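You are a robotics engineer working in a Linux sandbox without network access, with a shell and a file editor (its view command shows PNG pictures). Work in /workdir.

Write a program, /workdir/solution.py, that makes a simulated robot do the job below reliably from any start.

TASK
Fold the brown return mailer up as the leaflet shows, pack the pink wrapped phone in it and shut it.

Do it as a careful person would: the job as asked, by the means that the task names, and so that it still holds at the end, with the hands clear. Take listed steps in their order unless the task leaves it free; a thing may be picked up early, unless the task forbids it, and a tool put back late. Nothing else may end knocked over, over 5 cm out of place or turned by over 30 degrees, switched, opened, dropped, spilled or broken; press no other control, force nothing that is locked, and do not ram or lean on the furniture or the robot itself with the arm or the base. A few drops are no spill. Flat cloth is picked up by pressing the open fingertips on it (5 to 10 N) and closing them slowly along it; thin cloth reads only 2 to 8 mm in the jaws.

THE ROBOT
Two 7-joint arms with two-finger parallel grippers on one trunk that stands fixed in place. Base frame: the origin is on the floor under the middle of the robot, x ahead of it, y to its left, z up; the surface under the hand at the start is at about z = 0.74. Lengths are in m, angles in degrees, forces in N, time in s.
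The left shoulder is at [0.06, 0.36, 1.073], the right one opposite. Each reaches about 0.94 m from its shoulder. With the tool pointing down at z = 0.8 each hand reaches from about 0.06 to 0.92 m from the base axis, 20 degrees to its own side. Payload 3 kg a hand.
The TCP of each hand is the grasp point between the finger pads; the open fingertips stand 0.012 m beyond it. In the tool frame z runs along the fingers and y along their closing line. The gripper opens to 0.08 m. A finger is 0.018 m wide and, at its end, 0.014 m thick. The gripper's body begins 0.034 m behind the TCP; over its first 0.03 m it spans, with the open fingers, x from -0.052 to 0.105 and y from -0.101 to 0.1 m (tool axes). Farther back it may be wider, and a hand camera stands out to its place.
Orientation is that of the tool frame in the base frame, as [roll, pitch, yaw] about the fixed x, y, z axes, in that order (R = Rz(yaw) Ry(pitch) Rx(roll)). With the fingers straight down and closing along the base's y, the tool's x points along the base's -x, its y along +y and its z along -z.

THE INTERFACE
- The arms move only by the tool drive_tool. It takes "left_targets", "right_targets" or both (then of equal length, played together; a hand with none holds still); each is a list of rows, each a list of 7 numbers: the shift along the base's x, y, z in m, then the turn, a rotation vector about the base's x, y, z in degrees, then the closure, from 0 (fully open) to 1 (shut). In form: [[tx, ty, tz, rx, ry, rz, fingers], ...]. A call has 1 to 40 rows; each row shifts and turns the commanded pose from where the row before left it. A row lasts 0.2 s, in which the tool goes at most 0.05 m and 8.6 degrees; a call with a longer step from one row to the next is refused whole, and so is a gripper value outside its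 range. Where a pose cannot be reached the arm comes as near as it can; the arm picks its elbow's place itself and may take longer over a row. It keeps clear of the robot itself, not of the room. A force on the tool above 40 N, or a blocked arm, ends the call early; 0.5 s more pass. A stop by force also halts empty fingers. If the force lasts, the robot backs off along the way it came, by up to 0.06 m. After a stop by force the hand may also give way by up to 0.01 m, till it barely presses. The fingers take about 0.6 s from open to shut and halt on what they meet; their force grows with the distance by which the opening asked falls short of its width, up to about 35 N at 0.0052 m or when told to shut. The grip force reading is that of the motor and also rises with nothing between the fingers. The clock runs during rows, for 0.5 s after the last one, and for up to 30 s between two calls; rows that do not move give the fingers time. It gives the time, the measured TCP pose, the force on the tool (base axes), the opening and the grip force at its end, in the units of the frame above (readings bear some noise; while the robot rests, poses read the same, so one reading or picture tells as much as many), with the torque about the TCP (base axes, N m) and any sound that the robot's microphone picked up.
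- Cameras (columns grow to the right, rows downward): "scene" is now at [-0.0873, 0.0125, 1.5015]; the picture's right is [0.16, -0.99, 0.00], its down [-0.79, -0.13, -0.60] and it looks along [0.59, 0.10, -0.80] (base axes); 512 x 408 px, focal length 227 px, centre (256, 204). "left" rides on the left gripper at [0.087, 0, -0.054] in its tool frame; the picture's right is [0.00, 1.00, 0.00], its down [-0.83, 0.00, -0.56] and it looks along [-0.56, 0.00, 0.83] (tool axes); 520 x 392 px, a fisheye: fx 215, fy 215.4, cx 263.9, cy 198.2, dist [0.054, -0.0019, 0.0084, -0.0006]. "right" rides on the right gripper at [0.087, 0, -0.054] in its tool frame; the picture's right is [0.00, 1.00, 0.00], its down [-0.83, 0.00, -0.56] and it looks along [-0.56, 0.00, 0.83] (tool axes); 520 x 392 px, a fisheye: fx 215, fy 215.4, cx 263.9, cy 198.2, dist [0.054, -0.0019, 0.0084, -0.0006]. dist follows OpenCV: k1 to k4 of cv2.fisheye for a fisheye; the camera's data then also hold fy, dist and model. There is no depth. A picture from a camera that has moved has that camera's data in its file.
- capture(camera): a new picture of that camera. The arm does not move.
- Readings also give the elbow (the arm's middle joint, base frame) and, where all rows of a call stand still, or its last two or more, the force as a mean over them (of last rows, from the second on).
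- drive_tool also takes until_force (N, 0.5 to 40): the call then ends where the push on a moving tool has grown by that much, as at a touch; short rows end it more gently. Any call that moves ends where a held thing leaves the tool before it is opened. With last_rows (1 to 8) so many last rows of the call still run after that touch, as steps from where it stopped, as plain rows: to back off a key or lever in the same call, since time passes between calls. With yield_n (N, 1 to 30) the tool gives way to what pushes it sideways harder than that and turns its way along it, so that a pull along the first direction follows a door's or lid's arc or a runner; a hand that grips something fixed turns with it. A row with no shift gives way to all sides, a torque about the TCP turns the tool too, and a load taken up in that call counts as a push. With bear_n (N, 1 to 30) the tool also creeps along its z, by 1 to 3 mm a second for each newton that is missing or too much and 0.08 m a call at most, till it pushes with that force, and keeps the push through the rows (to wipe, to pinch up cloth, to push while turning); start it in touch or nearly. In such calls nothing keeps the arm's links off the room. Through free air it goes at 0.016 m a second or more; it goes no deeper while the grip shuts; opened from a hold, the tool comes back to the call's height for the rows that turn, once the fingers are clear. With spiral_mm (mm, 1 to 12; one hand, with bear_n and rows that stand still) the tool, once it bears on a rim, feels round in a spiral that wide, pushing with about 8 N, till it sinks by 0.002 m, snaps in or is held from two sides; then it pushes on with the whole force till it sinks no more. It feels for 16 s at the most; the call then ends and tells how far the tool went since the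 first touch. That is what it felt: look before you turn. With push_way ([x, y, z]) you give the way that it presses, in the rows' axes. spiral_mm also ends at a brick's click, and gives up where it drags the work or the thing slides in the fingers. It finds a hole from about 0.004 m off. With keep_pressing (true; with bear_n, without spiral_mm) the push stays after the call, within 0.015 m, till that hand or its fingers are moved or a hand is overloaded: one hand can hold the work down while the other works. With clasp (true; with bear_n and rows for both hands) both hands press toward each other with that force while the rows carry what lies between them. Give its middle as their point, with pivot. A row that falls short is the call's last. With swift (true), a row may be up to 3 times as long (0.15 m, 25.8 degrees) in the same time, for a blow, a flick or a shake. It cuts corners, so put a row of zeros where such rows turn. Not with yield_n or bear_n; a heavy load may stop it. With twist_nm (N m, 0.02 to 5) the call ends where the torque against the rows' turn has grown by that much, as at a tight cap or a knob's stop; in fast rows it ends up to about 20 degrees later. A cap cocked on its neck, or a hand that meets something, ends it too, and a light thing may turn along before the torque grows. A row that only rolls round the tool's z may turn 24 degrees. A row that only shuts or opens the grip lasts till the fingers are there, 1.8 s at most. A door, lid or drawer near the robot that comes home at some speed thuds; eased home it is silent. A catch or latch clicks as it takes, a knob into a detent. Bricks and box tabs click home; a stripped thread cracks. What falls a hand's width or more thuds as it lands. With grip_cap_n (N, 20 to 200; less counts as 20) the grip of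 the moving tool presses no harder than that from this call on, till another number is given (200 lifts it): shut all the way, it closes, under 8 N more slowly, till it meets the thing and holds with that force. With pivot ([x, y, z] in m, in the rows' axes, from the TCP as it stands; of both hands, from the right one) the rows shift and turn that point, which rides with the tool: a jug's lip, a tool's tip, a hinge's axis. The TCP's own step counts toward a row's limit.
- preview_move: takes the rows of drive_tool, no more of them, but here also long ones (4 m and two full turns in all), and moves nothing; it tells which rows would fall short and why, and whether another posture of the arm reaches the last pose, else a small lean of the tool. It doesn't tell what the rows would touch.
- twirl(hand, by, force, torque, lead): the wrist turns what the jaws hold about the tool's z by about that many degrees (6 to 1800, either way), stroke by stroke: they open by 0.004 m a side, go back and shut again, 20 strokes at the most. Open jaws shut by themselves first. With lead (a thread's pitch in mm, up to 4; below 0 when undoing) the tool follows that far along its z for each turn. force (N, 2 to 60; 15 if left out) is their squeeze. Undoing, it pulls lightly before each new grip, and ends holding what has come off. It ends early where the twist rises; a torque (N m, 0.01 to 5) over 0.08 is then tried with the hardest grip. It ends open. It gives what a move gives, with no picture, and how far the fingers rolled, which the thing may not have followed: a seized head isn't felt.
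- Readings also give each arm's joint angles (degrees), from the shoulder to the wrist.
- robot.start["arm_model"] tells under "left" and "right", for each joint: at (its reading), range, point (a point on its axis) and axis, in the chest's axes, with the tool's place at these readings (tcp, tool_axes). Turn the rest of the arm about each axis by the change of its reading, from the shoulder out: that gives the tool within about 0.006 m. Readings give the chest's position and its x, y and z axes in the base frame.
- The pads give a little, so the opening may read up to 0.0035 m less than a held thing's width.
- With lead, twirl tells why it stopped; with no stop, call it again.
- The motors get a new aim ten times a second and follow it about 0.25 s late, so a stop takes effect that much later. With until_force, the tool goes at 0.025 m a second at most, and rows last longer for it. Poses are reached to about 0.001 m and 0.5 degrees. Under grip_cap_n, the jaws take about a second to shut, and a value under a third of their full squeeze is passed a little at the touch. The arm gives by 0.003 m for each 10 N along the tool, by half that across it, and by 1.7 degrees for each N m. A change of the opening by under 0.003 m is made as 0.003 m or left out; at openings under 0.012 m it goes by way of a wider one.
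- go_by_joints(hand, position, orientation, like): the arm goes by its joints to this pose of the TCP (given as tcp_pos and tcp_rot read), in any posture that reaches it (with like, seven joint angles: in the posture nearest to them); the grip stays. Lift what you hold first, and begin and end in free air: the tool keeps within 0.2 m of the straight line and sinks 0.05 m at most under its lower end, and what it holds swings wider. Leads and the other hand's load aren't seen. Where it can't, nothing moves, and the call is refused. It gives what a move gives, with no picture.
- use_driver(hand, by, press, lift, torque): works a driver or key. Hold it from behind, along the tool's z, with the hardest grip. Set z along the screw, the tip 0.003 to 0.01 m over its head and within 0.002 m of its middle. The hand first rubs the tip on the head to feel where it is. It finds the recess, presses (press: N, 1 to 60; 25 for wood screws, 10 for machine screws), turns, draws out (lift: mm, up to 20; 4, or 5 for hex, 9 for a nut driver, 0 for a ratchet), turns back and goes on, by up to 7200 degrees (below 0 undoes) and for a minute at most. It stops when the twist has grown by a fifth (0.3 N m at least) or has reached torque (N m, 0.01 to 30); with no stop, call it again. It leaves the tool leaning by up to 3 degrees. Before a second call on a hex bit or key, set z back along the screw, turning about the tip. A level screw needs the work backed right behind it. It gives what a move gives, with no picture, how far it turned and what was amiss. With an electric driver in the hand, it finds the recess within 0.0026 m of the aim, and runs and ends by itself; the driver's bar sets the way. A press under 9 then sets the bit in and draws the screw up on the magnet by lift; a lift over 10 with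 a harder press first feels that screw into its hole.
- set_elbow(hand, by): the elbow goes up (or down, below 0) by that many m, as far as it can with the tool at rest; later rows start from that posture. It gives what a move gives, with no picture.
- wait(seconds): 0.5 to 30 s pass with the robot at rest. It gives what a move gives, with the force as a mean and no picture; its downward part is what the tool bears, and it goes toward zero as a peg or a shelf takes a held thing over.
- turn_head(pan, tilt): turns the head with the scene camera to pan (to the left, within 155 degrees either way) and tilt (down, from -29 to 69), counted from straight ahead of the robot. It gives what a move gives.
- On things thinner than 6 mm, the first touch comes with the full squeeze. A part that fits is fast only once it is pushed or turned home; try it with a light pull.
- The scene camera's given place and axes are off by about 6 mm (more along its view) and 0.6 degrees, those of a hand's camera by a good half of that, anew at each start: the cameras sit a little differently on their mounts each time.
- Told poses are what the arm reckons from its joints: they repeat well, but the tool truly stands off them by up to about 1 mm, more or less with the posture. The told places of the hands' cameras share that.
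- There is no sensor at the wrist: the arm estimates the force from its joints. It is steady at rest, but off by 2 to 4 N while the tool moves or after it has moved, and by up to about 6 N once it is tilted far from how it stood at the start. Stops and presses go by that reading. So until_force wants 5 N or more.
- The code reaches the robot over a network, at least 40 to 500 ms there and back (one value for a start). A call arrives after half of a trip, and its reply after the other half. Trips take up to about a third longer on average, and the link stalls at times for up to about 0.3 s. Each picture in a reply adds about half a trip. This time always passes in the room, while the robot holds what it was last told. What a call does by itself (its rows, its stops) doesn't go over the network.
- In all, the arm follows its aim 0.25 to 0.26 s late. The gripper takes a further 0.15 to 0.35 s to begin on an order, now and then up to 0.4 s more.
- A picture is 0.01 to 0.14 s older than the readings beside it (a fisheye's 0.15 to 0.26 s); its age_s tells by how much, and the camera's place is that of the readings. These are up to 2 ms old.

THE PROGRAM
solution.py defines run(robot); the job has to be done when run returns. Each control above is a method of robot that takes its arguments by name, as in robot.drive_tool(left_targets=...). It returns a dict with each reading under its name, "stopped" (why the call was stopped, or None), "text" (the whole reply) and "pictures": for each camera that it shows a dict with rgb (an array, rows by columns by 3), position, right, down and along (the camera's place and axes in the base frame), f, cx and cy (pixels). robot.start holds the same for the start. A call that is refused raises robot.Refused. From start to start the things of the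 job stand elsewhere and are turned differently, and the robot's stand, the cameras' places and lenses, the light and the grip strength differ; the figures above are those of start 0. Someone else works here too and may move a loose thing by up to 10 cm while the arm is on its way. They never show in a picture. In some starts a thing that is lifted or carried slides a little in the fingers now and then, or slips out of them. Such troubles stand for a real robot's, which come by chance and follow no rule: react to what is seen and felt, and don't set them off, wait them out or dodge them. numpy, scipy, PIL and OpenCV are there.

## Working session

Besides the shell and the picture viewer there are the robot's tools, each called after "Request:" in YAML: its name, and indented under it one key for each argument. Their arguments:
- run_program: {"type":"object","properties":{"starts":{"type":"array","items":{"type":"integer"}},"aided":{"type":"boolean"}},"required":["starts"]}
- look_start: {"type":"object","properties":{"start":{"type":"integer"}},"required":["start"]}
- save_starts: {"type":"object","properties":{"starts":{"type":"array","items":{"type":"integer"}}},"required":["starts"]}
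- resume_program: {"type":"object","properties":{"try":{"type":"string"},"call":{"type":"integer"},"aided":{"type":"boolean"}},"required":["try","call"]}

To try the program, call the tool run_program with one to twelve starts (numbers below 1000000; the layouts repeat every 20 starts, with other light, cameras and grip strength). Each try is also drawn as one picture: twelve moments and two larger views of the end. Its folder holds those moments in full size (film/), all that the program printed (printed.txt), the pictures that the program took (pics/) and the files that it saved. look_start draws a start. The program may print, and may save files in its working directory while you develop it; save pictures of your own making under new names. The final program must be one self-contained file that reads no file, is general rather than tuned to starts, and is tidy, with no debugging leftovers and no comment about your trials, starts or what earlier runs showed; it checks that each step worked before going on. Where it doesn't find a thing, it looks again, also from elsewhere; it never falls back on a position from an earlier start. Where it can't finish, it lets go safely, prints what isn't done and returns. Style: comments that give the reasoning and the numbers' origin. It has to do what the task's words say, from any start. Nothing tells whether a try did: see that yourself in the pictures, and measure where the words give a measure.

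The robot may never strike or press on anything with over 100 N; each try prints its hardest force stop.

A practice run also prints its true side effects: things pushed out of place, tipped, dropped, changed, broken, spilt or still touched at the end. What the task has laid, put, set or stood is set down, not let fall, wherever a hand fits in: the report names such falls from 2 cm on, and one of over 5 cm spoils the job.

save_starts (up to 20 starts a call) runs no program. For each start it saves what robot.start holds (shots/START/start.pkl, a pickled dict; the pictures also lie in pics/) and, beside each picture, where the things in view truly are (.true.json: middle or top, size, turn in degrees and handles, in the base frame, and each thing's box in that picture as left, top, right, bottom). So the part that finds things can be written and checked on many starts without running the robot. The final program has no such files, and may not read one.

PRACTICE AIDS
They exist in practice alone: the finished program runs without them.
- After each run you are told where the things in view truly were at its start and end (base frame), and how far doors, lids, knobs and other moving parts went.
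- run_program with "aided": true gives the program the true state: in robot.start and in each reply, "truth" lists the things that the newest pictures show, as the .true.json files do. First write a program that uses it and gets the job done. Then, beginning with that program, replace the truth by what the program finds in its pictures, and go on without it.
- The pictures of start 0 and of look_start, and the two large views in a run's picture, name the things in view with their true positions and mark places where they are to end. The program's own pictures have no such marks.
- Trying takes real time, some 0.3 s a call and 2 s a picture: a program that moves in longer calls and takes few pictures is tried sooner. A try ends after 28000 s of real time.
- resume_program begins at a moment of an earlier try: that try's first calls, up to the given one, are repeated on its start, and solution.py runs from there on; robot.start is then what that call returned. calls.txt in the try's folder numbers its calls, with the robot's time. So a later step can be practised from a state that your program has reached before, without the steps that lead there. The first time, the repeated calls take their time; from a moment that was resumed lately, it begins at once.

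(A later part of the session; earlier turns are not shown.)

```bash
cd /workdir && cat src/60_watch.py
```

```text
# ---------------------------------------------------------------------------------------------
# Keeping track of the mailer and the phone
# ---------------------------------------------------------------------------------------------

# In the base frame: over the leaflets' 265 mm, and out of the head camera's view of the work.
REST = {hand: Pose(vec(430, 380 * OUTWARD[hand], 335), upright(OUTWARD[hand] * Y), OPEN) for hand in HANDS}
PLACE = {"x": 15.0, "y": 15.0, "yaw": 6.0}  # prior standard deviations of the mailer's pose
CAMERAS = ("scene", LEFT, RIGHT)
HEAD_PAN, HEAD_TILT = 8, 56  # toward the middle of both arms' reach


def lookouts(swing):
    """Both hands over the mailer, their cameras swung from the outside toward the robot."""
    cameras = {hand: spin(Z, OUTWARD[hand] * swing) @ Y * OUTWARD[hand] for hand in HANDS}
    return {hand: Pose(vec(0, 160 * OUTWARD[hand], TRAVEL), leaning(camera, 12, camera), OPEN)
            for hand, camera in cameras.items()}


def apart(state, other):
    """How far two poses of the mailer differ; a degree counts as 3 mm, as at its rim."""
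    return max(np.hypot(state["x"] - other["x"], state["y"] - other["y"]), 3 * abs(wrap(state["yaw"] - other["yaw"])))


class Watch:
    """Finds the mailer and the phone, and keeps the arms' frame on the mailer."""

    def __init__(self, robot):
        self.robot, self.arms = robot, Arms(robot)
        self.mounts = {camera: np.zeros(6) for camera in CAMERAS}
        self.table = self.box = self.phone = None
        self.loose = set()  # the creases that may have turned since the last look
        self.views = []

    def capture(self, cameras=CAMERAS):
        hands = {hand: self.arms.reading(hand) for hand in HANDS}
        self.views = [View(camera, self.robot.capture(camera=camera)["pictures"][camera], hands, self.mounts)
                      for camera in cameras]
        return self.views

    def believe(self, state):
        self.box = state
        self.arms.set_frame(state["x"], state["y"], state["yaw"])

    def expect(self, angles):
        """Note what a step should make of these creases, for the next look to check."""
        self.box = dict(self.box, **angles)
        self.loose |= set(angles)

    def fly(self, targets):
        """Straight up, across over the lid, and straight down."""
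        self.arms.reach({hand: [self.arms.aimed(hand).at_least(TRAVEL), target.at_least(TRAVEL), target]
                         for hand, target in targets.items()})

    def fly_in_base(self, targets):
        for hand in targets:
            self.arms.gather(hand)
        self.fly({hand: self.arms.to_frame(hand, pose.moved(Z * self.arms.table[hand]))
                  for hand, pose in targets.items()})

    def rest(self, hands=HANDS):
        self.fly_in_base({hand: REST[hand] for hand in hands})

    def look_out(self, swing):
        poses = lookouts(swing)
        middle = rim(self.box)[0].mean(0)
        origin = self.table.best_spot(Needs(0, np.zeros((0, 3)), list(poses.items()), []),
                                      vec(max(middle[0], 400), middle[1]))
        self.fly_in_base({hand: pose.moved(origin) for hand, pose in poses.items()})
        return self.capture()

    def survey(self):
        """Find the blank, the phone and the free part of the table, and calibrate the cameras."""
        arms = self.arms
        # The hands may start over a leaflet, so they draw back before they turn.
        arms.set_frame(0, 0, 0)
        arms.reach({hand: [arms.aimed(hand)._replace(p=vec(430, arms.aimed(hand).p[1], 335)), REST[hand]]
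                    for hand in HANDS})
        wide = self.find_blank()
        near = self.look_out(0)
        self.believe(fit(near, self.box, PLACE).state)
        self.feel_table()
        near += self.look_out(90)
        for mount in self.mounts.values():
            mount[:] = 0
        height = np.mean(list(arms.table.values()))
        result = fit(wide + near, dict(self.box, z=height), PLACE, (10, 7, 5, 3, 3, 3, 3), calibrate=True)
        if result.support() < 0.7:
            raise Snag("the blank was moved while it was being measured")
        self.believe(result.state)
        self.map_table(wide + near)

    def find_blank(self):
        views, height = [], self.arms.table[LEFT]
        for pan in (HEAD_PAN, 40, -25):
            self.arms.take(self.robot.turn_head(pan=pan, tilt=HEAD_TILT))
            views += self.capture()
            table = Table(views, height)
            cells = table.cells[::2, ::2][table.things[::2, ::2]]
            cells = cells[views[-3].sample(views[-3].evidence, views[-3].pixels(cells + Z * height)[None])[0] > 0]
            if not len(cells):
                continue
            # The blank fits into its own outline fairly well in three ways, so its edges must decide.
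            guesses = [search(views, flat_blank(0, 0, 0, height), cells, sector + np.arange(-12, 13, 6))
                       for sector in range(0, 360, 30)]
            state = max((fit(views, guess, PLACE, (10, 10, 7, 5)) for guess in guesses), key=Fit.support).state
            result = fit(views, state, PLACE, (10, 7, 5, 3, 3, 3), calibrate=True)
            self.phone = find_phone(views, height)
            if result.support() > 0.6 and self.phone:
                self.believe(result.state)
                self.map_table(views)
                return views
        raise Snag("the flat mailer and the phone are not both to be seen")

    def map_table(self, views):
        self.table = Table(views, self.box["z"])
        self.table.disregard(np.split(rim(self.box)[0], RIM_STARTS), 12)
        self.table.disregard([self.phone.outline()], 20)

    def feel_table(self):
        """Each arm errs by a millimetre, a third of the card's edge; so each touches the card."""
        arms = self.arms
        # On the base panel and the lid, or on the base's two ends, whichever lie more side by side.
        pair = (vec(0, -30), vec(0, 150)) if abs(cos(self.box["yaw"])) > 0.7 else (vec(-90, 20), vec(90, 20))
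        poses = {}
        for hand, point in zip(HANDS, sorted(pair, key=lambda point: -(arms.axes @ point)[1])):
            outward = (point - np.mean(pair, axis=0)) / 90
            poses[hand] = touching(point + 2 * HALF_CARD * Z, leaning(outward, 8, outward), 0, HALF_FINGER)
        self.fly({hand: pose.moved(Z * 60) for hand, pose in poses.items()})
        arms.move({hand: [pose.moved(Z * 20).slow(20)] for hand, pose in poses.items()})
        for height in np.arange(7.5, -16, -2.5):
            arms.move({hand: [pose.moved(Z * height).slow(4)] for hand, pose in poses.items()}, still=1)
            felt = {hand: arms.actual(hand).p[2] - pose.p[2] for hand, pose in poses.items()}
            if min(felt.values()) > height + 2:
                for hand in HANDS:
                    arms.table[hand] += felt[hand] + PAD_GIVE
                return
        raise Snag("the fingers do not meet the card")

    def locate(self, views):
        """Fit the mailer from where it should be, or else from wherever it is found nearby."""
        spread = dict(PLACE, **{crease: 15.0 if crease in self.loose else 2.0 for crease in CREASES})
        loose = [crease for crease in CREASES if crease in self.loose]
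        for reach in (40, 140):
            state = search(views, self.box, square(reach, reach / 14), np.linspace(-1, 1, 13) * reach / 4)
            state = fit(views, state, PLACE, (10, 7)).state
            result = fit(views, scan(views, state, loose), spread)
            if result.support() > 0.7:
                return result
        return None

    def look(self):
        for swing in (0, 60):
            result = self.locate(self.look_out(swing))
            if result:
                self.believe(result.state)
                self.loose.clear()
                self.phone = find_phone(self.views, self.box["z"]) or self.phone
                return
        raise Snag("the mailer is not to be seen where it should be")

    def seek_phone(self):
        """With the right hand high and out of the way; the head turns back afterwards."""
        self.rest([RIGHT])
        for pan in (HEAD_PAN, -25, 40):
            self.arms.take(self.robot.turn_head(pan=pan, tilt=HEAD_TILT))
            phone = find_phone(self.capture(), self.box["z"])
            if phone:
                break
        self.arms.take(self.robot.turn_head(pan=HEAD_PAN, tilt=HEAD_TILT))
        if phone is None:
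            raise Snag("the phone is not to be seen")
        return phone

    def approach(self, targets, elbow_in=None):
        """Fly to just short of the card and make sure, from close by, that it is still there."""
        for hand in HANDS:
            self.arms.set_posture(hand, ELBOW_IN if hand == elbow_in else ELBOW_OUT)
        self.fly(targets)
        result = fit(self.capture(), self.box, dict(x=3.0, y=3.0, yaw=1.0), (7, 5, 3, 3))
        if result.support() < 0.5 or apart(result.state, self.box) > 6:
            raise Snag("the mailer has been moved")
        self.believe(result.state)

    def carry(self, poses, way, speed, turn):
        """Take hands that hold the mailer along poses (x, y, yaw) of it, at mm and degrees a row."""
        places = [np.array([self.box["x"], self.box["y"], self.box["yaw"]])]
        for place in way:
            change = place - places[-1]
            change[2] = wrap(change[2])
            count = int(np.ceil(max(np.hypot(*change[:2]) / speed, abs(change[2]) / turn)))
            places += list(places[-1] + np.outer(np.arange(1, count + 1) / max(count, 1), change))
        self.arms.set_frame(0, 0, 0)
        self.box = dict(self.box, **dict(zip(PLACE, places[-1])))
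        try:
            self.arms.move({hand: [pose.turned(spin(Z, yaw)).moved(vec(x, y)) for x, y, yaw in places]
                            for hand, pose in poses.items()})
        finally:
            self.believe(self.box)
```

```bash
cd /workdir && cat src/70_job.py src/90_run.py
```

```text
# ---------------------------------------------------------------------------------------------
# The job
# ---------------------------------------------------------------------------------------------

# Card springs back: a crease bent to 124 degrees keeps 62, one held at 148 for 15 s keeps 87.
WALL_PRESS = 148
WALL_HOLD_TIME = 15
WING_HOLD_TIME = 17
PHONE_LIFT = 32  # over the trays, and no higher, in case the phone slips
PACKED = vec(10, 0, 2 * HALF_CARD)  # off the middle, away from the hand that steadies the box


def ears_of(side):
    return [named("front ear", side), named("back ear", side)]


def strips_of(side):
    return [named(part, side) for part in ("outer", "top", "inner")]


class Job(Watch):
    def __init__(self, robot):
        super().__init__(robot)
        self.undone = "find the mailer and the phone"
        self.spots = []  # (needs, origin) of the stretches of work still to come
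        self.latched = set()

    def run(self):
        self.until("find the mailer and the phone", lambda: self.spots, self.plan, look=False)
        self.until("slide the blank to a free spot", self.in_place, self.slide, tries=7)
        self.until("raise the front wall", lambda: self.box["front"] > 78, self.raise_front)
        self.until("raise the back wall", lambda: self.box["back"] > 78, self.raise_back)
        self.spots.pop(0)
        self.until("turn the box to face the robot", self.in_place, self.turn)
        for side in SIDES:
            self.until("fold the ears in", lambda: min(self.box[ear] for ear in ears_of(side)) > 72,
                       lambda: self.fold_ears(side))
        for side in SIDES:
            self.until("roll the side walls over", lambda: self.side_done(side), lambda: self.fold_side(side))
        self.until("pack the phone", self.packed, self.pack)
        self.spots.pop(0)
        for side in SIDES:
            self.until("fold the lid's wings", lambda: self.box[named("wing", side)] > 88,
                       lambda: self.fold_wing(side))
        self.until("shut the lid", self.shut, self.close)

    def until(self, what, done, step, tries=4, look=True):
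        """Do a step and look at the result, till it is as it should be."""
        self.undone = what
        for _ in range(tries):
            if done():
                return
            try:
                step()
            except (Snag, self.robot.Refused) as snag:
                print(f"Trying again to {what}: {snag}")
                self.let_go()
            if look:
                self.look()
        if not done():
            raise Snag("it does not work after several tries")

    def let_go(self):
        """Loosen the jaws, draw the fingers straight back and rise, from whatever they were at."""
        arms = self.arms
        for hand in HANDS:
            for _ in range(2):
                try:
                    arms.resync(hand)
                    if arms.aimed(hand).p[2] < TRAVEL - 5:
                        arms.grip(hand, min(arms.width(hand) + 14, OPEN))
                        back = arms.aimed(hand).backed(55).slow(12)
                        arms.go(hand, [back, back.at_least(TRAVEL).slow(25)])
                    break
                except Snag:
                    continue

    # Getting things into place

    def plan(self):
        self.survey()
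        # Where the arms have room on all sides and reach best.
        liked = (wall_needs(), vec(450, 110)), (side_needs(), vec(465, 60)), (lid_needs(), vec(430, 90))
        self.spots = [(needs, self.table.best_spot(needs, place)) for needs, place in liked]

    def goal(self):
        needs, origin = self.spots[0]
        return dict(x=origin[0], y=origin[1], yaw=needs.yaw)

    def in_place(self):
        return apart(self.box, self.goal()) < 15

    def clear_phone(self, way=()):
        """Put the phone aside if it lies where card or fingers will go. Tells whether it did."""
        swept = [BLANK @ spin(Z, yaw).T + vec(x, y) for x, y, yaw in way]
        for needs, origin in self.spots:
            points = needs.points()
            swept.append(points[points[:, 2] < PHONE_HEIGHT + 15] + origin)
        swept = np.vstack(swept)
        if self.table.distance_from(swept)[self.table.index(self.phone.outline())].min() > 20:
            return False
        place = plan_parking(self.table, self.phone, swept)
        self.pick_phone()
        self.arms.set_frame(0, 0, 0)
        self.lay_phone([], on_phone(place, spin(Z, place.yaw) @ X, 0))
        self.phone = place
        self.believe(self.box)
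        return True

    def pick_phone(self):
        arms = self.arms
        arms.set_frame(0, 0, 0)
        try:
            for _ in range(4):
                # Of the two ways round, the one with the camera toward the robot or its right.
                along = spin(Z, self.phone.yaw) @ X
                grasp = on_phone(self.phone, along * np.sign(along @ (spin(Z, 235) @ X)))
                self.fly({RIGHT: grasp.moved(Z * 75)})
                seen = find_phone(self.capture([RIGHT]), self.box["z"])
                if seen is None:
                    self.phone = self.seek_phone()
                    continue
                moved = np.linalg.norm(seen.middle - self.phone.middle) + abs(wrap(2 * (seen.yaw - self.phone.yaw))) / 2
                self.phone = seen
                if moved < 10:
                    break
            else:
                raise Snag("the phone does not stay where it was seen")
            along = spin(Z, self.phone.yaw) @ X
            grasp = on_phone(self.phone, along * np.sign(along @ grasp.R[:, 0]))
            arms.go(RIGHT, [grasp.moved(Z * 25).slow(25), grasp.slow(10)])
            arms.grip(RIGHT, 0)
            if not self.holds_phone():
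                raise Snag("the phone is not in the jaws")
            arms.go(RIGHT, [grasp.jaws(0).moved(Z * PHONE_LIFT).slow(10)])
        finally:
            self.believe(self.box)

    def holds_phone(self):
        return abs(self.arms.width(RIGHT) - PHONE_WIDTH) < 8

    def lay_phone(self, way, place):
        """Carry the phone that way to its place; if the arm can't, back to where it lay."""
        arms = self.arms
        way = [pose.slow(20) for pose in (arms.aimed(RIGHT), *way, place.moved(Z * PHONE_LIFT))]
        try:
            arms.go(RIGHT, way[1:])
        except Snag:
            if self.holds_phone():
                corners = np.array([pose.p for pose in way])
                off = np.linalg.norm(corners - arms.aimed(RIGHT).p, axis=1)
                passed = np.argmin(off[:-1] + off[1:] - np.linalg.norm(np.diff(corners, axis=0), axis=1))
                arms.go(RIGHT, way[passed::-1])
                self.set_phone_down(way[0].moved(-PHONE_LIFT * Z))
            raise
        if not self.holds_phone():
            raise Snag("the phone has slipped out of the jaws")
        self.set_phone_down(place)

    def set_phone_down(self, place):
        arms = self.arms
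        arms.go(RIGHT, [place.moved(Z * 8).slow(10), place.slow(3)])
        arms.grip(RIGHT, PHONE_WIDTH + 7)
        arms.go(RIGHT, [arms.aimed(RIGHT).moved(Z * 50).slow(10)])

    def slide(self):
        """Cage the flat blank between both hands' fingertips and slide it."""
        cage, stretch, way = plan_slide(self.table, self.box, self.spots[0][1])
        if self.clear_phone(way):
            return
        yaw = self.box["yaw"]
        # Pressed 1.4 mm into its edges, the blank clings and lifts a little with the fingers.
        wide, tight, raised, loose = (caging(cage, yaw, *at) for at in ((8, 1), (-1.2, 1), (-1.4, 7), (8, 5)))
        self.approach({hand: wide[hand].moved(Z * 70) for hand in HANDS})
        self.arms.move({hand: descent(wide[hand]) for hand in HANDS})
        self.arms.move({hand: [tight[hand].slow(3), raised[hand].slow(3)] for hand in HANDS})
        self.carry(raised, stretch, 8, 2)
        self.arms.move({hand: [loose[hand], loose[hand].moved(Z * 40)] for hand in HANDS})

    def turn(self):
        """Lead the box by the top of its upright lid."""
        if self.clear_phone():
            return
        top = on_panel(self.box, "tuck", 0, TUCK_DEPTH)
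        pinch = Pose(top - 8 * Z, upright(X), 50)
        self.rest([LEFT])
        self.approach({RIGHT: pinch.moved(Z * 45)})
        self.arms.go(RIGHT, [pinch.slow(15)])
        self.arms.grip(RIGHT, 0)
        self.lead(RIGHT, 15)
        self.arms.grip(RIGHT, 50)
        self.arms.go(RIGHT, [self.arms.aimed(RIGHT).moved(Z * 45)])

    def lead(self, hand, lift):
        """Slide the box to its spot with the hand that holds it, that end lifted off the table."""
        held = self.arms.aimed(hand)
        self.arms.go(hand, [held.moved(Z * lift).slow(5)])
        self.carry({hand: held.moved(Z * lift)}, [list(self.goal().values())], 10, 6)
        self.arms.go(hand, [held.slow(4)])

    # The front and back walls

    def raise_front(self):
        if apart(self.box, self.goal()) > 35:
            return self.slide()
        if self.clear_phone():
            return
        arms, begun = self.arms, self.box["front"]
        hold = holding(22, 16, Y, 24, 64).moved(-Z)
        pin, edge, start = holding(22, 82, Y, 24, 64).moved(1.5 * Z), prising(0, -6), max(20, begun - 12)
        self.approach({LEFT: pin.moved(Z * 60), RIGHT: edge.moved(Z * 60)})
        arms.spread(LEFT)
        self.expect({"front": 87, "base": 10, "back": 0, **{named("front ear", side): -10 for side in SIDES}})
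        if begun < 15:
            # No finger gets under flat card. So the front edge is prised up, about the back crease,
            # till that crease keeps a bend that leaves the edge in the air.
            arms.move({LEFT: pinning(pin), RIGHT: descent(edge)})
            arms.go(RIGHT, [prising(0, 0).slow(3), prising(0, 4.3).slow(1.5)]
                    + [prising(angle, 4.3) for angle in (0, 1, 3, *range(6, 43, 4))]
                    + [prising(*at) for at in ((37, 4.3), (31, 4), (25, 3), (20, 1.5), (17, -1), (17, -12))])
            ramp = on_front(20)
            arms.go(RIGHT, [ramp.moved(vec(0, -25, 25)), ramp.moved(-25 * Y), ramp.slow(8)])
            arms.go(LEFT, [pin.moved(Z * 13).slow(5), pin.moved(Z * 40)] + pinning(hold, 20))
        else:
            arms.go(RIGHT, [on_front(start).moved(vec(0, -25, 60)), on_front(start).moved(-25 * Y)])
            arms.go(LEFT, pinning(hold, 60))
            arms.go(RIGHT, [on_front(start).slow(8)])
        arms.go(RIGHT, [on_front(angle) for angle in steps(start, 140, 6)])
        arms.go(LEFT, [hold.moved(Z * 13).slow(5), hold.moved(vec(0, 60, 60))])
        self.press_wall(RIGHT, FRONT_CREASE, -Y, WALL_PRESS + 5)
        arms.go(RIGHT, [on_front(angle) for angle in range(144, 69, -6)] + [on_front(70).moved(vec(0, -20, 40))])

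    def press_wall(self, hand, crease, outward, angle):
        """Press a wall down to that angle, by the fingertips' measured height, and let it set."""
        arms = self.arms
        pose = beside(outer_face(crease, outward, Z, angle, 34), outward, 16, 70)
        depth = 0
        for _ in range(8):
            arms.go(hand, [pose.moved(-Z * depth).slow(2)], still=1)
            short = arms.actual(hand).p[2] - pose.p[2]
            if short < 0.7 or arms.force(hand)[2] > 28:
                break
            depth += min(3, short + 1)
        arms.go(hand, [pose.moved(-1.5 * Z).slow(4)])
        arms.wait(WALL_HOLD_TIME)

    def raise_back(self):
        arms, begun = self.arms, self.box["back"] + self.box["base"]
        start = max(5, begun - (3 if begun < 30 else 10))
        behind = on_back(start).moved(25 * Y)
        self.approach({LEFT: behind.moved(Z * 60), RIGHT: BACK_HOLD.moved(Z * 90)})
        self.expect({"back": 87, "base": 0, "front": self.box["front"], "lid": 0, "tuck": 0,
                     **{named(part, side): 0 for part in ("back ear", "wing") for side in SIDES}})
        arms.move({LEFT: [behind.slow(20)], RIGHT: pinning(BACK_HOLD)})
        arms.go(LEFT, [on_back(start).slow(8)] + [on_back(angle) for angle in steps(start, 125, 5)])
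        # The fingers slide down to the wall itself, lest the lid's crease give way instead.
        down = zip((128, 131, 134, 136, 137, 138), (96, 84, 72, 60, 48, 36))
        arms.move({LEFT: [on_back(*at) for at in down],
                   RIGHT: [BACK_HOLD.moved(Z * 13).slow(5), BACK_HOLD.moved(vec(-40, 0, 60))]})
        self.press_wall(LEFT, BACK_CREASE, Y, WALL_PRESS + 2)
        up = zip(range(148, 81, -6), (36, 38, 42, 48, 56, 66, 78, 92, 108, 126, 146, 165))
        arms.go(LEFT, [on_back(*at) for at in up] + [on_back(80).moved(vec(0, 20, 30))])

    # The ears and the side walls

    def fold_ears(self, side):
        if apart(self.box, self.goal()) > 35:
            return self.turn()
        if self.clear_phone():
            return
        arms, worker, holder = self.arms, hand_at(side), hand_at(-side)
        walls = {-1: self.box["front"], 1: self.box["back"]}
        ears = dict(zip(walls, (self.box[ear] for ear in ears_of(side))))
        hold, aside = ear_hold(side), past_ear(side, -1, 60, 0).moved(Z * 100)
        self.approach({worker: aside, holder: hold.moved(Z * 100)}, elbow_in=worker)
        self.expect({**dict.fromkeys(ears_of(side), 85), "front": 80, "back": 80})
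        arms.go(holder, pinning(hold, 60))
        # Shut fingers sweep an ear round and in, till it keeps about 60 degrees.
        round_and_in = ((33, 10), (28, 28), (17, 43), (0, 46), (-11, 46), (20, 46))
        flat = [wall for wall in walls if ears[wall] < 45]
        if flat:
            clear = at_ear(side, -1, 58, 0, 85).moved(vec(side * 20, -20, 90))
            arms.go(worker, [clear])
            for wall in flat:
                behind = min(0, 46 * sin(ears[wall])) - 16
                arms.go(worker, [at_ear(side, wall, 58, behind, walls[wall]), at_ear(side, wall, 33, behind, walls[wall])]
                        + [at_ear(side, wall, *at, walls[wall]).slow(10) for at in round_and_in]
                        + [at_ear(side, wall, 58, 46, walls[wall])])
            arms.go(worker, [clear, aside])
        # One finger then presses it back almost onto its wall, so that it keeps a right angle.
        arms.go(worker, [past_ear(side, -1, 34, 20).moved(Z * 40)])
        for wall in walls:
            arms.go(worker, [past_ear(side, wall, 34, 20)]
                    + [past_ear(side, wall, *at).slow(10) for at in ((0, 24), (-18, 25), (-28, 16), (-31, 8))], still=2)
            arms.go(worker, [past_ear(side, wall, *at).slow(12) for at in ((-22, 22), (0, 26), (34, 24))])
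        arms.move({worker: [past_ear(side, 1, 64, 44).moved(Z * 100)],
                   holder: [hold.moved(Z * 13).slow(5), hold.moved(Z * 70), hold.moved(vec(-60 * side, -30, 130))]})

    def side_done(self, side):
        return side in self.latched and self.box[named("outer", side)] > 80

    def fold_side(self, side):
        if apart(self.box, self.goal()) > 35:
            return self.turn()
        if self.clear_phone():
            return
        arms, worker, holder = self.arms, hand_at(side), hand_at(-side)
        outward, begun = side * X, self.box[named("outer", side)]
        pinch, ramp = on_front_wall(-56 * side, 27, 27, 48), under_side(side, 16)
        self.approach({holder: pinch.moved(vec(-30 * side, -10, 110)), worker: ramp.moved(40 * outward + 100 * Z)})
        self.expect({**dict.fromkeys(strips_of(side), 90), "front": 88, "back": 88, "lid": 0})
        self.latched.discard(side)
        arms.go(holder, [pinch.moved(Z * 35), pinch.slow(12)])
        arms.grip(holder, 0)
        pinch = pinch.jaws(0)
        if begun < 15:
            # Tipped back by its front wall, the box lifts the side flap off the table; a sloping
            # finger goes under the flap, and the box is set down again.
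            arms.go(worker, [ramp.moved(25 * outward + 25 * Z), ramp.moved(25 * outward).slow(8)])
            tipped = [pinch.turned(spin(X, -angle), vec(0, HALF_WIDTH + 1)) for angle in (0, 3, 8, 14, 20, 26)]
            arms.go(holder, tipped)
            arms.go(worker, [ramp.slow(8)])
            arms.go(holder, tipped[::-1] + [pinch.moved(-1.5 * Z)])
            arms.go(worker, [under_side(side, angle) for angle in (19, *range(24, 66, 5), 58, 50, 42, 34)]
                    + [under_side(side, 34).moved(30 * outward + 10 * Z)])
        if not self.latched:
            self.straighten_back(side)
        self.roll_over(side)
        arms.grip(holder, 40)
        arms.go(holder, [arms.aimed(holder).backed(45).slow(15)])

    def straighten_back(self, side):
        """The ears have pushed the back wall out; a push on the lid brings it upright again."""
        hand = hand_at(side)

        def behind_lid(y, z):
            return touching(vec(60 * side, y + FINGER + HALF_CARD, z), leaning(side * X, 10, side * X), 0)

        self.arms.go(hand, [self.arms.aimed(hand).at_least(TRAVEL), behind_lid(135, 205), behind_lid(135, 162),
                            behind_lid(38, 162).slow(15)], still=1)
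        self.arms.go(hand, [behind_lid(75, 162), behind_lid(75, 205), behind_lid(0, 205).moved(side * 140 * X)])

    def roll_over(self, side):
        arms, hand, clicks = self.arms, hand_at(side), self.arms.clicks
        first = raising_side(side, 26)
        arms.go(hand, [first.moved(vec(30 * side, 0, 40)), first.moved(side * 15 * X)])
        arms.spread(hand)
        arms.go(hand, [raising_side(side, angle) for angle in (26, *steps(26, 90, 6))]
                + [rolling_side(side, angle) for angle in range(10, 91, 10)])
        # Astride the wall, the inner finger takes the inner strip down and draws it to the wall.
        arms.go(hand, [astride_side(side, 59, 38, 44).slow(5), astride_side(side, 61, 26, 36).slow(5)])
        for x, height in ((66, 18), (70.5, 13.5), (75, 10.5), (79, 8.5)):
            arms.go(hand, [astride_side(side, x, height, 95.5 - x).slow(4)], still=1)
        # The tab takes its slot only within a millimetre, so the jaws narrow by halves of one.
        for width in np.arange(11.5, 8.4, -0.5):
            if arms.clicks > clicks:
                break
            arms.go(hand, [astride_side(side, 90.2 - 8, 12, 16)], still=1)
            arms.go(hand, [astride_side(side, 90.2 - width / 2, height, width) for height in (12, 12, 12, 10, 8)], still=1)
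        arms.grip(hand, 26)
        arms.go(hand, [arms.aimed(hand).moved(Z * 58).slow(10)])
        # A press of about 14 N on the ridge seats the tab.
        ridge = touching(vec(95 * side, -8, RIDGE + HALF_CARD), upright(-Y), 0)
        arms.go(hand, [ridge.moved(Z * 14)], still=3)
        arms.go(hand, [ridge.moved(Z * 2).slow(6), ridge.moved(-6 * Z).slow(2)], still=1)
        arms.go(hand, [ridge.moved(Z * 22), ridge.moved(vec(80 * side, 0, 80))])
        if arms.clicks > clicks:
            self.latched.add(side)
            self.loose -= set(strips_of(side)[1:])

    # The phone and the lid

    def packed(self):
        offset = self.arms.axes.T @ (self.phone.middle - self.arms.origin)
        return abs(offset[0]) < 30 and abs(offset[1]) < 28

    def pack(self):
        arms = self.arms
        pinch = on_front_wall(-58, 36, 31, 44)
        self.approach({LEFT: pinch.moved(Z * 70)})
        arms.go(LEFT, [pinch.moved(Z * 35), pinch.slow(12)])
        arms.spread(LEFT)
        arms.grip(LEFT, 0)
        self.pick_phone()
        # The hand is wider than the box: it comes in over the front wall and pushes the lid back.
        self.expect({"lid": -30})
        place = on_phone(Phone(PACKED, 0), X, 0)
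        round_the_box = [place.moved(vec(230, arms.aimed(RIGHT).p[1], 29)), place.moved(vec(230, -105, 29))]
        over_the_wall = [place.moved(vec(5, y, z)) for y, z in ((-105, 29), (-105, 47), (0, 47))]
        self.lay_phone(round_the_box[int(arms.aimed(RIGHT).p[1] < 0):] + over_the_wall, place)
        arms.go(RIGHT, [place.jaws(None).moved(at).slow(15) for at in (vec(0, -60, 70), vec(120, -80, 120))])
        self.spots[0] = self.spots[-1]
        self.lead(LEFT, 3)
        arms.grip(LEFT, 36)
        arms.go(LEFT, [arms.aimed(LEFT).backed(45).slow(15), arms.aimed(LEFT).moved(vec(-100, -10, 110))])

    def fold_wing(self, side):
        """One hand holds the lid upright; the other folds the wing round and pinches it flat."""
        arms, worker, holder = self.arms, hand_at(side), hand_at(-side)
        lid = self.box["back"] + self.box["lid"] - 89
        with_tuck = side == SIDES[-1] and self.box["tuck"] < 45
        behind = folding_wing(side, -20, 24)
        self.approach({holder: on_lid_top(side, lid, 60, 60), worker: behind.moved(vec(110 * side, -30, 40))})
        self.expect({named("wing", side): 100, "lid": -10, **({"tuck": 60} if with_tuck else {})})
        arms.go(holder, [on_lid_top(side, lid, 60).slow(12)])
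        arms.grip(holder, 0)
        arms.go(holder, [on_lid_top(side, angle, 0, -0.5) for angle in steps(lid, 0, 4)])
        # The finger's back pushes farther and farther out, so that the other finger clears the lid.
        round_to = [folding_wing(side, angle, np.interp(angle, (30, 50, 60, 90), (24, 27, 29, 40)))
                    for angle in range(-10, 91, 10)]
        arms.go(worker, [behind.moved(side * 40 * X), behind] + round_to
                + [folding_wing(side, angle, 26) for angle in range(100, 141, 10)] + [folding_wing(side, 145, 28, 30)]
                + [at_wing(side, vec(side * x, -out), width) for x, out, width in ((52, 15, 24), (50, 12, 16))])
        arms.go(worker, [at_wing(side, vec(side * 50, -4.5), 6).jaws(0)], still=3)
        pinched = arms.reply["t"]
        arms.grip(holder, 40)
        arms.go(holder, [on_lid_top(side, 0, 50, 50)])
        if with_tuck:
            self.fold_tuck(side)
        arms.wait(np.clip(WING_HOLD_TIME - (arms.reply["t"] - pinched), 0.5, 30))
        # The jaws open wider than the wing is long, or its edge would jam on the pad as that leaves.
        off = [at_wing(side, vec(side * x, -42), 72) for x in (50, 100, 150)]
        arms.go(worker, [off[0].slow(1.5), off[1].slow(12), off[2].moved(Z * 28)])

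    def fold_tuck(self, side):
        """While the other hand's pinch on the wing holds the lid."""
        hand, behind = hand_at(-side), folding_tuck(side, -18, 33)
        round_to = [folding_tuck(side, angle, np.interp(angle, (40, 60, 90), (32, 35, 45))) for angle in range(-10, 91, 10)]
        self.arms.go(hand, [behind.moved(Z * 25), behind] + round_to
                     + [folding_tuck(side, angle, 31) for angle in range(100, 126, 5)], still=2)
        free = folding_tuck(side, 90.5, 31)
        self.arms.go(hand, [folding_tuck(side, angle, 31) for angle in (115, 105, 95)]
                     + [free.moved(Z * 25), free.moved(Z * 70)])

    def shut(self):
        return self.box["back"] + self.box["lid"] > 174

    def close(self):
        arms, pusher, hook = self.arms, RIGHT, LEFT
        lid, tuck = self.box["back"] + self.box["lid"] - 89, self.box["tuck"]
        over = drawing_lid(lid, tuck, 10)
        self.rest([hook])
        self.approach({pusher: over.moved(Z * 50)}, elbow_in=pusher)
        self.expect({"lid": 91, "tuck": 90, **{named("wing", side): 92 for side in SIDES}})
        arms.go(pusher, [over.slow(10)] + [drawing_lid(angle, tuck).slow(8) for angle in (lid, *steps(lid, 60, 5))])
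        # The other hand takes the lid over; the pusher will slide the box 5 mm back against it.
        grip = hooking(hook, 30).moved(5 * Y)
        arms.go(hook, [grip.moved(vec(-160, 50, 160)), grip.moved(vec(-60, 50, 70)), grip.moved(vec(0, 30, 40)),
                       grip.moved(vec(0, 4, 6)), grip.slow(3)])
        shifted = arms.origin + arms.axes @ (5 * Y)
        self.believe(dict(self.box, x=shifted[0], y=shifted[1]))
        arms.move({pusher: [arms.aimed(pusher).moved(vec(0, -12, 8)), on_tuck(30, 45, 32)],
                   hook: [hooking(hook, 30).moved(-1.5 * Z).slow(2)]})
        arms.go(pusher, [on_tuck(30, angle) for angle in (55, 65, 75, 85, 95, 102, 108, 112)])
        # The tuck flap, held bent past a right angle, goes in behind the front wall.
        for opening, y, z in ((26, -39, 61), (22, -41, 58), (18, -44, 57), (15, -46.5, 57)):
            arms.move({hook: [hooking(hook, opening).moved(-2 * Z).slow(2)], pusher: [before_tuck(vec(0, y, z)).slow(2)]})
        arms.go(pusher, [before_tuck(vec(0, -60, 60)).slow(5), before_tuck(vec(0, -120, 100))])
        home = hooking(hook, 0, 12, 72)
        arms.go(hook, [hooking(hook, *at).moved(-2.5 * Z).slow(3) for at in ((10, 28, 62), (5, 20, 66), (0, 12, 72))]
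                + [home.moved(-4 * Z).slow(2)], still=2)
        arms.go(hook, [home.moved(vec(0, 3, 10)).slow(3), home.moved(vec(0, 3, 60))])


def run(robot):
    job = Job(robot)
    try:
        job.run()
    except (Snag, robot.Refused) as snag:
        job.let_go()
        print(f"Not done: could not {job.undone} ({snag}), nor do the steps after it.")
        return
    print("The mailer is folded, with the phone in it, and shut.")
```

```bash
cd /workdir && cat dev/sim.py && cat dev/hook.py && cat dev/off.py && cat tmp/g4.py && cat tmp/lg.py && cat tmp/stops.py
```

```text
# offline kinematic rehearsal of the job
exec(open('/workdir/dev/off.py').read()); exec(open('/workdir/dev/kin.py').read())
import inspect
LIM=np.array(MODEL[LEFT]['range'])
def cyls(hand,q,w):
    P,A,p,R=chain(hand,q); f=(P[3]-P[4]); f/=np.linalg.norm(f); n=-OUTWARD[hand]*np.sign(MODEL[hand]['axis'][5][1])*A[5]; z=R[:,2]; W=P[4]; F=P[6]
    f=-A[4]*np.sign(-A[4]@f)
    return [(W-50*n,W+122*n,46),(W+85*n,W+50*n+190*f,36),(W+190*f,W+384*f,58),(F+50*z,F-82*z,44),(W,F,42),(P[3]-75*A[3],P[3]+75*A[3],60)],Pose(p,R,w)
def cyl_sdf(c,pts,rnd=12):
    a,b,r=c; L=np.linalg.norm(b-a); u=(b-a)/L; d=pts-(a+b)/2; ax=d@u; D=np.column_stack([np.abs(ax)-L/2,np.linalg.norm(d-ax[:,None]*u,axis=1)-r])+rnd
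    return np.linalg.norm(np.maximum(D,0),axis=1)+np.minimum(D.max(1),0)-rnd
_an=np.radians(np.arange(0,360,20))
def cyl_pts(c):
    a,b,r=c; u=(b-a)/np.linalg.norm(b-a); v=np.cross(u,[.3,.5,.8]); v/=np.linalg.norm(v); ring=np.outer(np.cos(_an),v)+np.outer(np.sin(_an),np.cross(u,v))
    return np.vstack([a+(r-12)*ring,b+(r-12)*ring,a+r/3*ring,b+r/3*ring]+[p+r*ring for p in np.linspace(a+12*u,b-12*u,8)])
def blockdist(pose,pts):
    l=((pts-pose.p)@pose.R)[:,None]; B=np.delete(hand_blocks(pose.w),3,0); D=np.maximum(B[:,0]-l,l-B[:,1]); return np.linalg.norm(np.maximum(D,0),axis=2)+np.minimum(D.max(2),0)
def link7(p): return (p.p-100*p.R[:,2],p.p-158*p.R[:,2],44)
def surf(pose): return np.vstack([np.vstack([block_points(*b,14) for b in np.delete(hand_blocks(pose.w),3,0)])@pose.R.T+pose.p,cyl_pts(link7(pose))])
def clearance(q,w):
    (a,pa),(b,pb)=(cyls(h,q[h],w[h]) for h in HANDS)
    if np.linalg.norm(pa.p-pb.p)>420: return 99,'',99,''
    sa,sb=surf(pa),surf(pb); A=np.vstack([sa]+[cyl_pts(c) for c in a]); B=np.vstack([sb]+[cyl_pts(c) for c in b])
    g=min([(cyl_sdf(c,B).min(),'L%d'%i) for i,c in enumerate(a)]+[(cyl_sdf(c,A).min(),'R%d'%i) for i,c in enumerate(b)])
    d,e=np.r_[blockdist(pa,sb).min(0),cyl_sdf(link7(pa),sb).min()],np.r_[blockdist(pb,sa).min(0),cyl_sdf(link7(pb),sa).min()]
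    return (*g,min(d.min(),e.min()),'%d.%d'%(d.argmin(),e.argmin()))
class Fake:
    class Refused(Exception): pass
    def __init__(s,q=None):
        s.q={h:np.array(MODEL[h]['at'],float) for h in HANDS}; s.w={h:80. for h in HANDS}; s.t=0; s.rec=[]; s.short={}
        s.start=dict(s.reply(),arm_model=MODEL)
    def reply(s):
        d=dict(t=s.t,stopped=None,text='click')
        for h in HANDS:
            _,_,p,R=chain(h,s.q[h]); d.update({h+'_tcp_pos':list(p/1000),h+'_tcp_rot':list(Rotation.from_matrix(R).as_euler('xyz',degrees=True)),h+'_gripper_width':s.w[h]/1000,h+'_ft_force':np.zeros(3),h+'_joint angles':list(s.q[h])})
        return d
    def where(s):
        f=sys._getframe(2); out=[]
        while f:
            if f.f_code.co_qualname.startswith(('Job.','Watch.')) and f.f_code.co_name not in('until','run','<lambda>','fly','fly_in_base'): out.append('%s:%d'%(f.f_code.co_name,f.f_lineno))
            f=f.f_back
        return '<'.join(out[:2])
    def drive_tool(s,**kw):
        rows={h:kw[h+'_targets'] for h in HANDS if h+'_targets' in kw}; n=len(next(iter(rows.values()))); wh=s.where(); aim={h:chain(h,s.q[h])[2:] for h in rows}
        for i in range(n):
            for h in rows:
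                r=rows[h][i]; p,R=aim[h]; aim[h]=p+np.multiply(r[:3],1000),Rotation.from_rotvec(r[3:6],degrees=True).as_matrix()@R
                if any(r[:6]):
                    s.q[h]=track(h,s.q[h],*aim[h],n=2); _,_,p,R=chain(h,s.q[h]); e=max(np.linalg.norm(p-aim[h][0]),2*np.degrees(Rotation.from_matrix(R@aim[h][1].T).magnitude()))
                    if e>1.5: s.short[wh,h]=max(e,s.short.get((wh,h),0))
                s.w[h]=80*(1-r[6])
            if i%2==0 or i==n-1: s.rec.append((wh,{h:s.q[h].copy() for h in HANDS},dict(s.w)))
        s.t+=.2*n+.8; return s.reply()
    def go_by_joints(s,hand,position,orientation,like):
        a,b=s.q[hand],np.array(like); p=chain(hand,a)[2]; dev=max(np.linalg.norm(chain(hand,a+(b-a)*k)[2]-p) for k in(.25,.5,.75,1))
        s.devs=getattr(s,'devs',[])+['%s%d/%d(%s)'%(hand[0],a[2],dev,s.where())]*int(dev>40); s.q[hand]=b; s.t+=2; return s.reply()
    def set_elbow(s,hand,by):
        q=s.q[hand]; P,_,p,R=chain(hand,q); sw=swivel(hand,q); sw0=sw; z=P[3][2]+1000*by
        for _ in range(30):
            sw+=3*np.sign(sw0)*-np.sign(by)
            if by>0 and abs(sw)<5: break
            def res(q): _,_,pc,Rc=chain(hand,q); return np.r_[pc-p,200*(Rc-R).ravel(),3*wrap(swivel(hand,q)-sw)]
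            o=least_squares(res,q,bounds=(LIM+[.5,-.5]).T,max_nfev=20)
            if o.cost>1: break
            q=o.x
            if by<0 and chain(hand,q)[0][3][2]<z: break
        s.devs=getattr(s,'devs',[])+['%s:sw%d>%d'%(hand[0],sw0,sw)]*int(by<0); s.q[hand]=q; s.t+=2; return s.reply()
    def wait(s,seconds): s.t+=seconds; return s.reply()
class Open:
    def best_spot(s,needs,liked): return liked
class Sim(Job):
    def __init__(s,robot,spots,phone):
        super().__init__(robot); s.given=spots; s.phone=phone; s.table=Open()
    def capture(s,cameras=0): return []
    def plan(s):
        s.spots=[(n,o) for n,o in zip((wall_needs(),side_needs(),lid_needs()),s.given)]; s.believe(flat_blank(*s.given[0][:2],0,740)); s.rest(); s.look()
    def look(s): s.look_out(0); s.loose.clear()
    def approach(s,targets,elbow_in=None):
        for h in HANDS: s.arms.set_posture(h,ELBOW_IN if h==elbow_in else ELBOW_OUT)
        s.fly(targets)
    def clear_phone(s,way=()): return False
    def holds_phone(s): return True
    def raise_front(s): super().raise_front(); s.believe(dict(s.box,y=s.box['y']+22))
    def raise_back(s): super().raise_back(); s.believe(dict(s.box,y=s.box['y']-28))
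    def pack(s): super().pack(); s.phone=Phone(s.arms.origin,0)
def find_phone(views,floor): return JOB.phone
def rehearse(spots,phone=Phone(vec(630,-180),210),show=True,qlim=4,clim=20,hlim=3):
    global JOB
    r=Fake(); JOB=Sim(r,[vec(*o) for o in spots],phone)
    try: JOB.run()
    except Snag as e: print('SNAG',JOB.undone,e)
    worst={}
    for wh,q,w in r.rec:
        d=worst.setdefault(wh,{})
        for h in HANDS:
            m=np.minimum(q[h]-LIM[:,0],LIM[:,1]-q[h]); j=m.argmin()
            if m[j]<min(qlim,d.get(h,(99,))[0]): d[h]=(m[j],'%s q%d=%.0f'%(h[0],j+1,q[h][j]))
            if (wh,h) in r.short: d['s'+h]=(0,'SHORT %s %.0f'%(h[0],r.short[wh,h]))
        c,k,hh,hk=clearance(q,w)
        if c<min(clim,d.get('c',(99,))[0]): d['c']=(c,'gap %.0f %s'%(c,k))
        if hh<min(hlim,d.get('h',(99,))[0]): d['h']=(hh,'hh %.0f %s'%(hh,hk))
    last=None
    for wh,d in worst.items():
        t='; '.join(v[1] for v in d.values())
        if d and show and t!=last: print(' ',wh,t)
        last=t
    return r
if __name__=='__main__':
    for a in sys.argv[2:]: exec(a)
    for sp in eval(sys.argv[1]):
        print(sp); r=rehearse(sp); print('t%.0f'%r.t,*r.devs)
# ---- development hooks (not part of the solution) ----
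import json
np.set_printoptions(precision=1,suppress=True,linewidth=200)
SHORT={'left ':'L','right ':'R','front ':'f','back ':'b','outer wall':'out','inner wall':'inn','wall top':'top','lid wing':'wing','tuck flap':'tuck'}
def short(n):
    n=n.replace('brown return mailer ','')
    for k,v in SHORT.items(): n=n.replace(k,v)
    return n
def fi(v,d=0): return ','.join('%.*f'%(d,x) for x in v)
SPLIT={}
class Spy:
    def __init__(s,r):
        s.r=r; s.start=r.start; s.Refused=r.Refused; s.T={}; s.n=0; s.note(r.start,'start',{})
    def note(s,d,name,kw):
        for t in d.get('truth',[]): s.T[short(t['name'])]=t
        e={k:v for k,v in d.items() if k not in('pictures','text','arm_model')}; e['call']=name; e['n']=s.n; s.n+=1
        if 'camera' in kw: e['camera']=kw['camera']
        e['extra']=[l for l in d.get('text','').split('\n') if l and not l.startswith(('t:','left_','right_','chest','head','stops so far','sound: none'))]
        with open('log.jsonl','a') as f: f.write(json.dumps(e,default=lambda o:np.asarray(o).tolist())+'\n')
    def __getattr__(s,name):
        def call(**kw):
            if name=='drive_tool' and s.n in SPLIT:
                k=SPLIT[s.n]; N=len(kw.get('left_targets') or kw['right_targets'])
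                for i in range(0,N,k):
                    d=s.r.drive_tool(**{a:(b[i:i+k] if a.endswith('targets') else b) for a,b in kw.items()}); s.note(d,name,kw)
                    if d['stopped']: break
                return d
            d=getattr(s.r,name)(**kw); s.note(d,name,kw); return d
        return call
def jt(a): return 'q '+fi(a.reply['left_joint angles'])+' | '+fi(a.reply['right_joint angles'])
import sys,json,glob,os,time
exec(''.join(open(f).read() for f in sorted(glob.glob('/workdir/src/*.py'))))
exec(open('/workdir/dev/hook.py').read())
def loadrun(run):
    """list of (n, camera, picture, hands, truth)"""
    run=glob.glob('/workdir/runs/'+run)[0]
    L=[json.loads(l) for l in open(run+'/log.jsonl')]
    pics=[f for f in sorted(glob.glob(run+'/pics/*.png'),key=lambda f:int(os.path.basename(f).split('_')[0])) if not os.path.basename(f).startswith('000')]
    out=[]; T={}; last=None; k=0
    for e in L:
        for t in e.get('truth',[]): T[short(t['name'])]=t
        if 'left_tcp_pos' in e: last=e
        if e['call']=='capture':
            f=pics[k]; k+=1
            assert e['camera'] in f,(e['camera'],f)
            c=json.load(open(f[:-4]+'.json')); c['rgb']=cv2.cvtColor(cv2.imread(f),cv2.COLOR_BGR2RGB)
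            hands={h:Pose(np.multiply(last[h+'_tcp_pos'],1000),Rotation.from_euler('xyz',last[h+'_tcp_rot'],degrees=True).as_matrix(),1000*last[h+'_gripper_width']) for h in HANDS}
            out.append((e['n'],e['camera'],c,hands,dict(T)))
    return out
def newmounts(): return {c:np.zeros(6) for c in MOUNT_SPREAD}
def draw(view,state,scale=2,reach=3):
    im=cv2.resize(view.picture['rgb'][...,::-1],None,fx=scale,fy=scale,interpolation=cv2.INTER_CUBIC)
    hid=cv2.resize(view.hidden.astype(np.uint8),None,fx=scale,fy=scale,interpolation=cv2.INTER_NEAREST)>0
    im[hid]=im[hid]*0.6
    idx,P,ac,d=view.edges(*rim(state),reach)
    for p,dd in zip(view.pixels(P),d):
        cv2.circle(im,tuple(np.round((p+.5)*scale-.5).astype(int)),1,(0,255,0) if abs(dd)<1.5 else (0,0,255),-1)
    return im
import pickle
def looks(run):
    """(entry, views, true state) for each look of a run"""
    D=loadrun(run); f=open(glob.glob('/workdir/runs/'+run)[0]+'/looks.pkl','rb'); out=[]
    while True:
        try: e=pickle.load(f)
        except EOFError: break
        d=[x for x in D if e['n']-2<=x[0]<=e['n']]
        if len(d)<3: continue
        out.append((e,[View(c,p,h,e['mounts']) for n,c,p,h,T in d],truestate(d[-1][4],e['box']) if 'brown return mailer' in d[-1][4] else None,d[-1][4]))
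    return out
_j=open('/workdir/dev/job.py').read(); exec(_j[:_j.index('CHEAT=False')])
def mktable(top,things):
    tb=Table.__new__(Table); tb.top,tb.things,tb.shape=top,things.copy(),top.shape; tb.cells=block_points(tb.CORNER,tb.FAR_CORNER,tb.CELL).reshape(*tb.shape,3); tb.inside=tb.signed_distance(tb.top); tb.disregard([vec(0,-750)[None]],1); return tb
__name__='x'
exec(open('/workdir/dev/sim.py').read())
for run,ns in eval(sys.argv[1]).items():
  for l in open(glob.glob('/workdir/runs/'+run+'*')[0]+'/log.jsonl'):
    e=json.loads(l)
    if e['n'] not in ns: continue
    c=clearance({h:np.array(e[h+'_joint angles']) for h in HANDS},{h:1000*e[h+'_gripper_width'] for h in HANDS})
    print(run,e['n'],'%.0f %s hh %.0f %s'%c,'sw',fi([swivel(h,e[h+'_joint angles']) for h in HANDS]))
import sys,json,glob,numpy as np
from scipy.spatial.transform import Rotation
run=(glob.glob('/workdir/runs/'+sys.argv[1])+glob.glob('/workdir/runs/'+sys.argv[1]+'*'))[0]; a,b=int(sys.argv[2]),int(sys.argv[3])
SHORT={'left ':'L','right ':'R','front ':'f','back ':'b','outer wall':'out','inner wall':'inn','wall top':'top','lid wing':'wing','tuck flap':'tuck'}
def short(n):
    n=n.replace('brown return mailer ','')
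    for k,v in SHORT.items(): n=n.replace(k,v)
    return n
f=lambda v,d=0:','.join('%.*f'%(d,x) for x in v)
shown={}; M=None; prev={}
for l in open(run+'/log.jsonl'):
    e=json.loads(l); ch=[]
    for t in e.get('truth',[]):
        k=short(t['name'])
        if k=='brown return mailer': M=t
        if 'now' in t and abs(t['now']-shown.get(k,0))>1.5 and e['n']>=a: ch.append('%s=%d'%(k,round(t['now']))); shown[k]=t['now']
    if not a<=e['n']<=b or 'left_tcp_pos' not in e or e['call']=='capture': continue
    o=np.array([0,0,740.]); R=np.eye(3)
    if M and '-b' not in sys.argv: o[:2]=np.multiply(M['centre'][:2],1000); R=Rotation.from_euler('z',M['yaw'],degrees=True).as_matrix()
    s=''
    for h in('left','right'):
        x='%s:%s F%s w%.0f'%(h[0],f(R.T@(np.multiply(e[h+'_tcp_pos'],1000)-o)),f(R.T@e[h+'_ft_force']),1000*e[h+'_gripper_width'])
        if '-q' in sys.argv: x+=' q'+f(e[h+'_joint angles'])
        if x!=prev.get(h): s+=x+' '
        prev[h]=x
    print(e['n'],e['call'][:4],'%.0f'%e['t'],s,*ch,'|',M and f([*np.multiply(M['centre'][:2],1000),M['yaw']]),*[x[:200] for x in e['extra'] if x!='stopped: no' and 'joints allow' not in x])
import sys,json,glob,subprocess
for run in sorted(sum([glob.glob('/workdir/runs/'+a+'*') for a in sys.argv[1:]],[])):
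    name=run.split('/')[-1]
    for l in open(run+'/log.jsonl'):
        e=json.loads(l)
        x=[s for s in e['extra'] if ('out of reach' in s and e['call']!='set_elbow') or s.startswith('stopped in') or 'thud' in s]
        if x:
            o=subprocess.run(['python3','/workdir/tmp/lg.py',name+'/.',str(e['n']),str(e['n']),'-q'],capture_output=True,text=True).stdout
            o=o.split('|'); import re
            print(name[4:],re.sub(r' \w+=-?\d+','',o[0]),'|',o[1].split()[0],' '.join(s.replace('out of reach, approached as far as the arm can','OOR').replace('the force on the tool passed its limit at','F').replace(' (the readings are from after the stop)','').replace('; the commanded pose is now the measured one','')[:200] for s in x))
```

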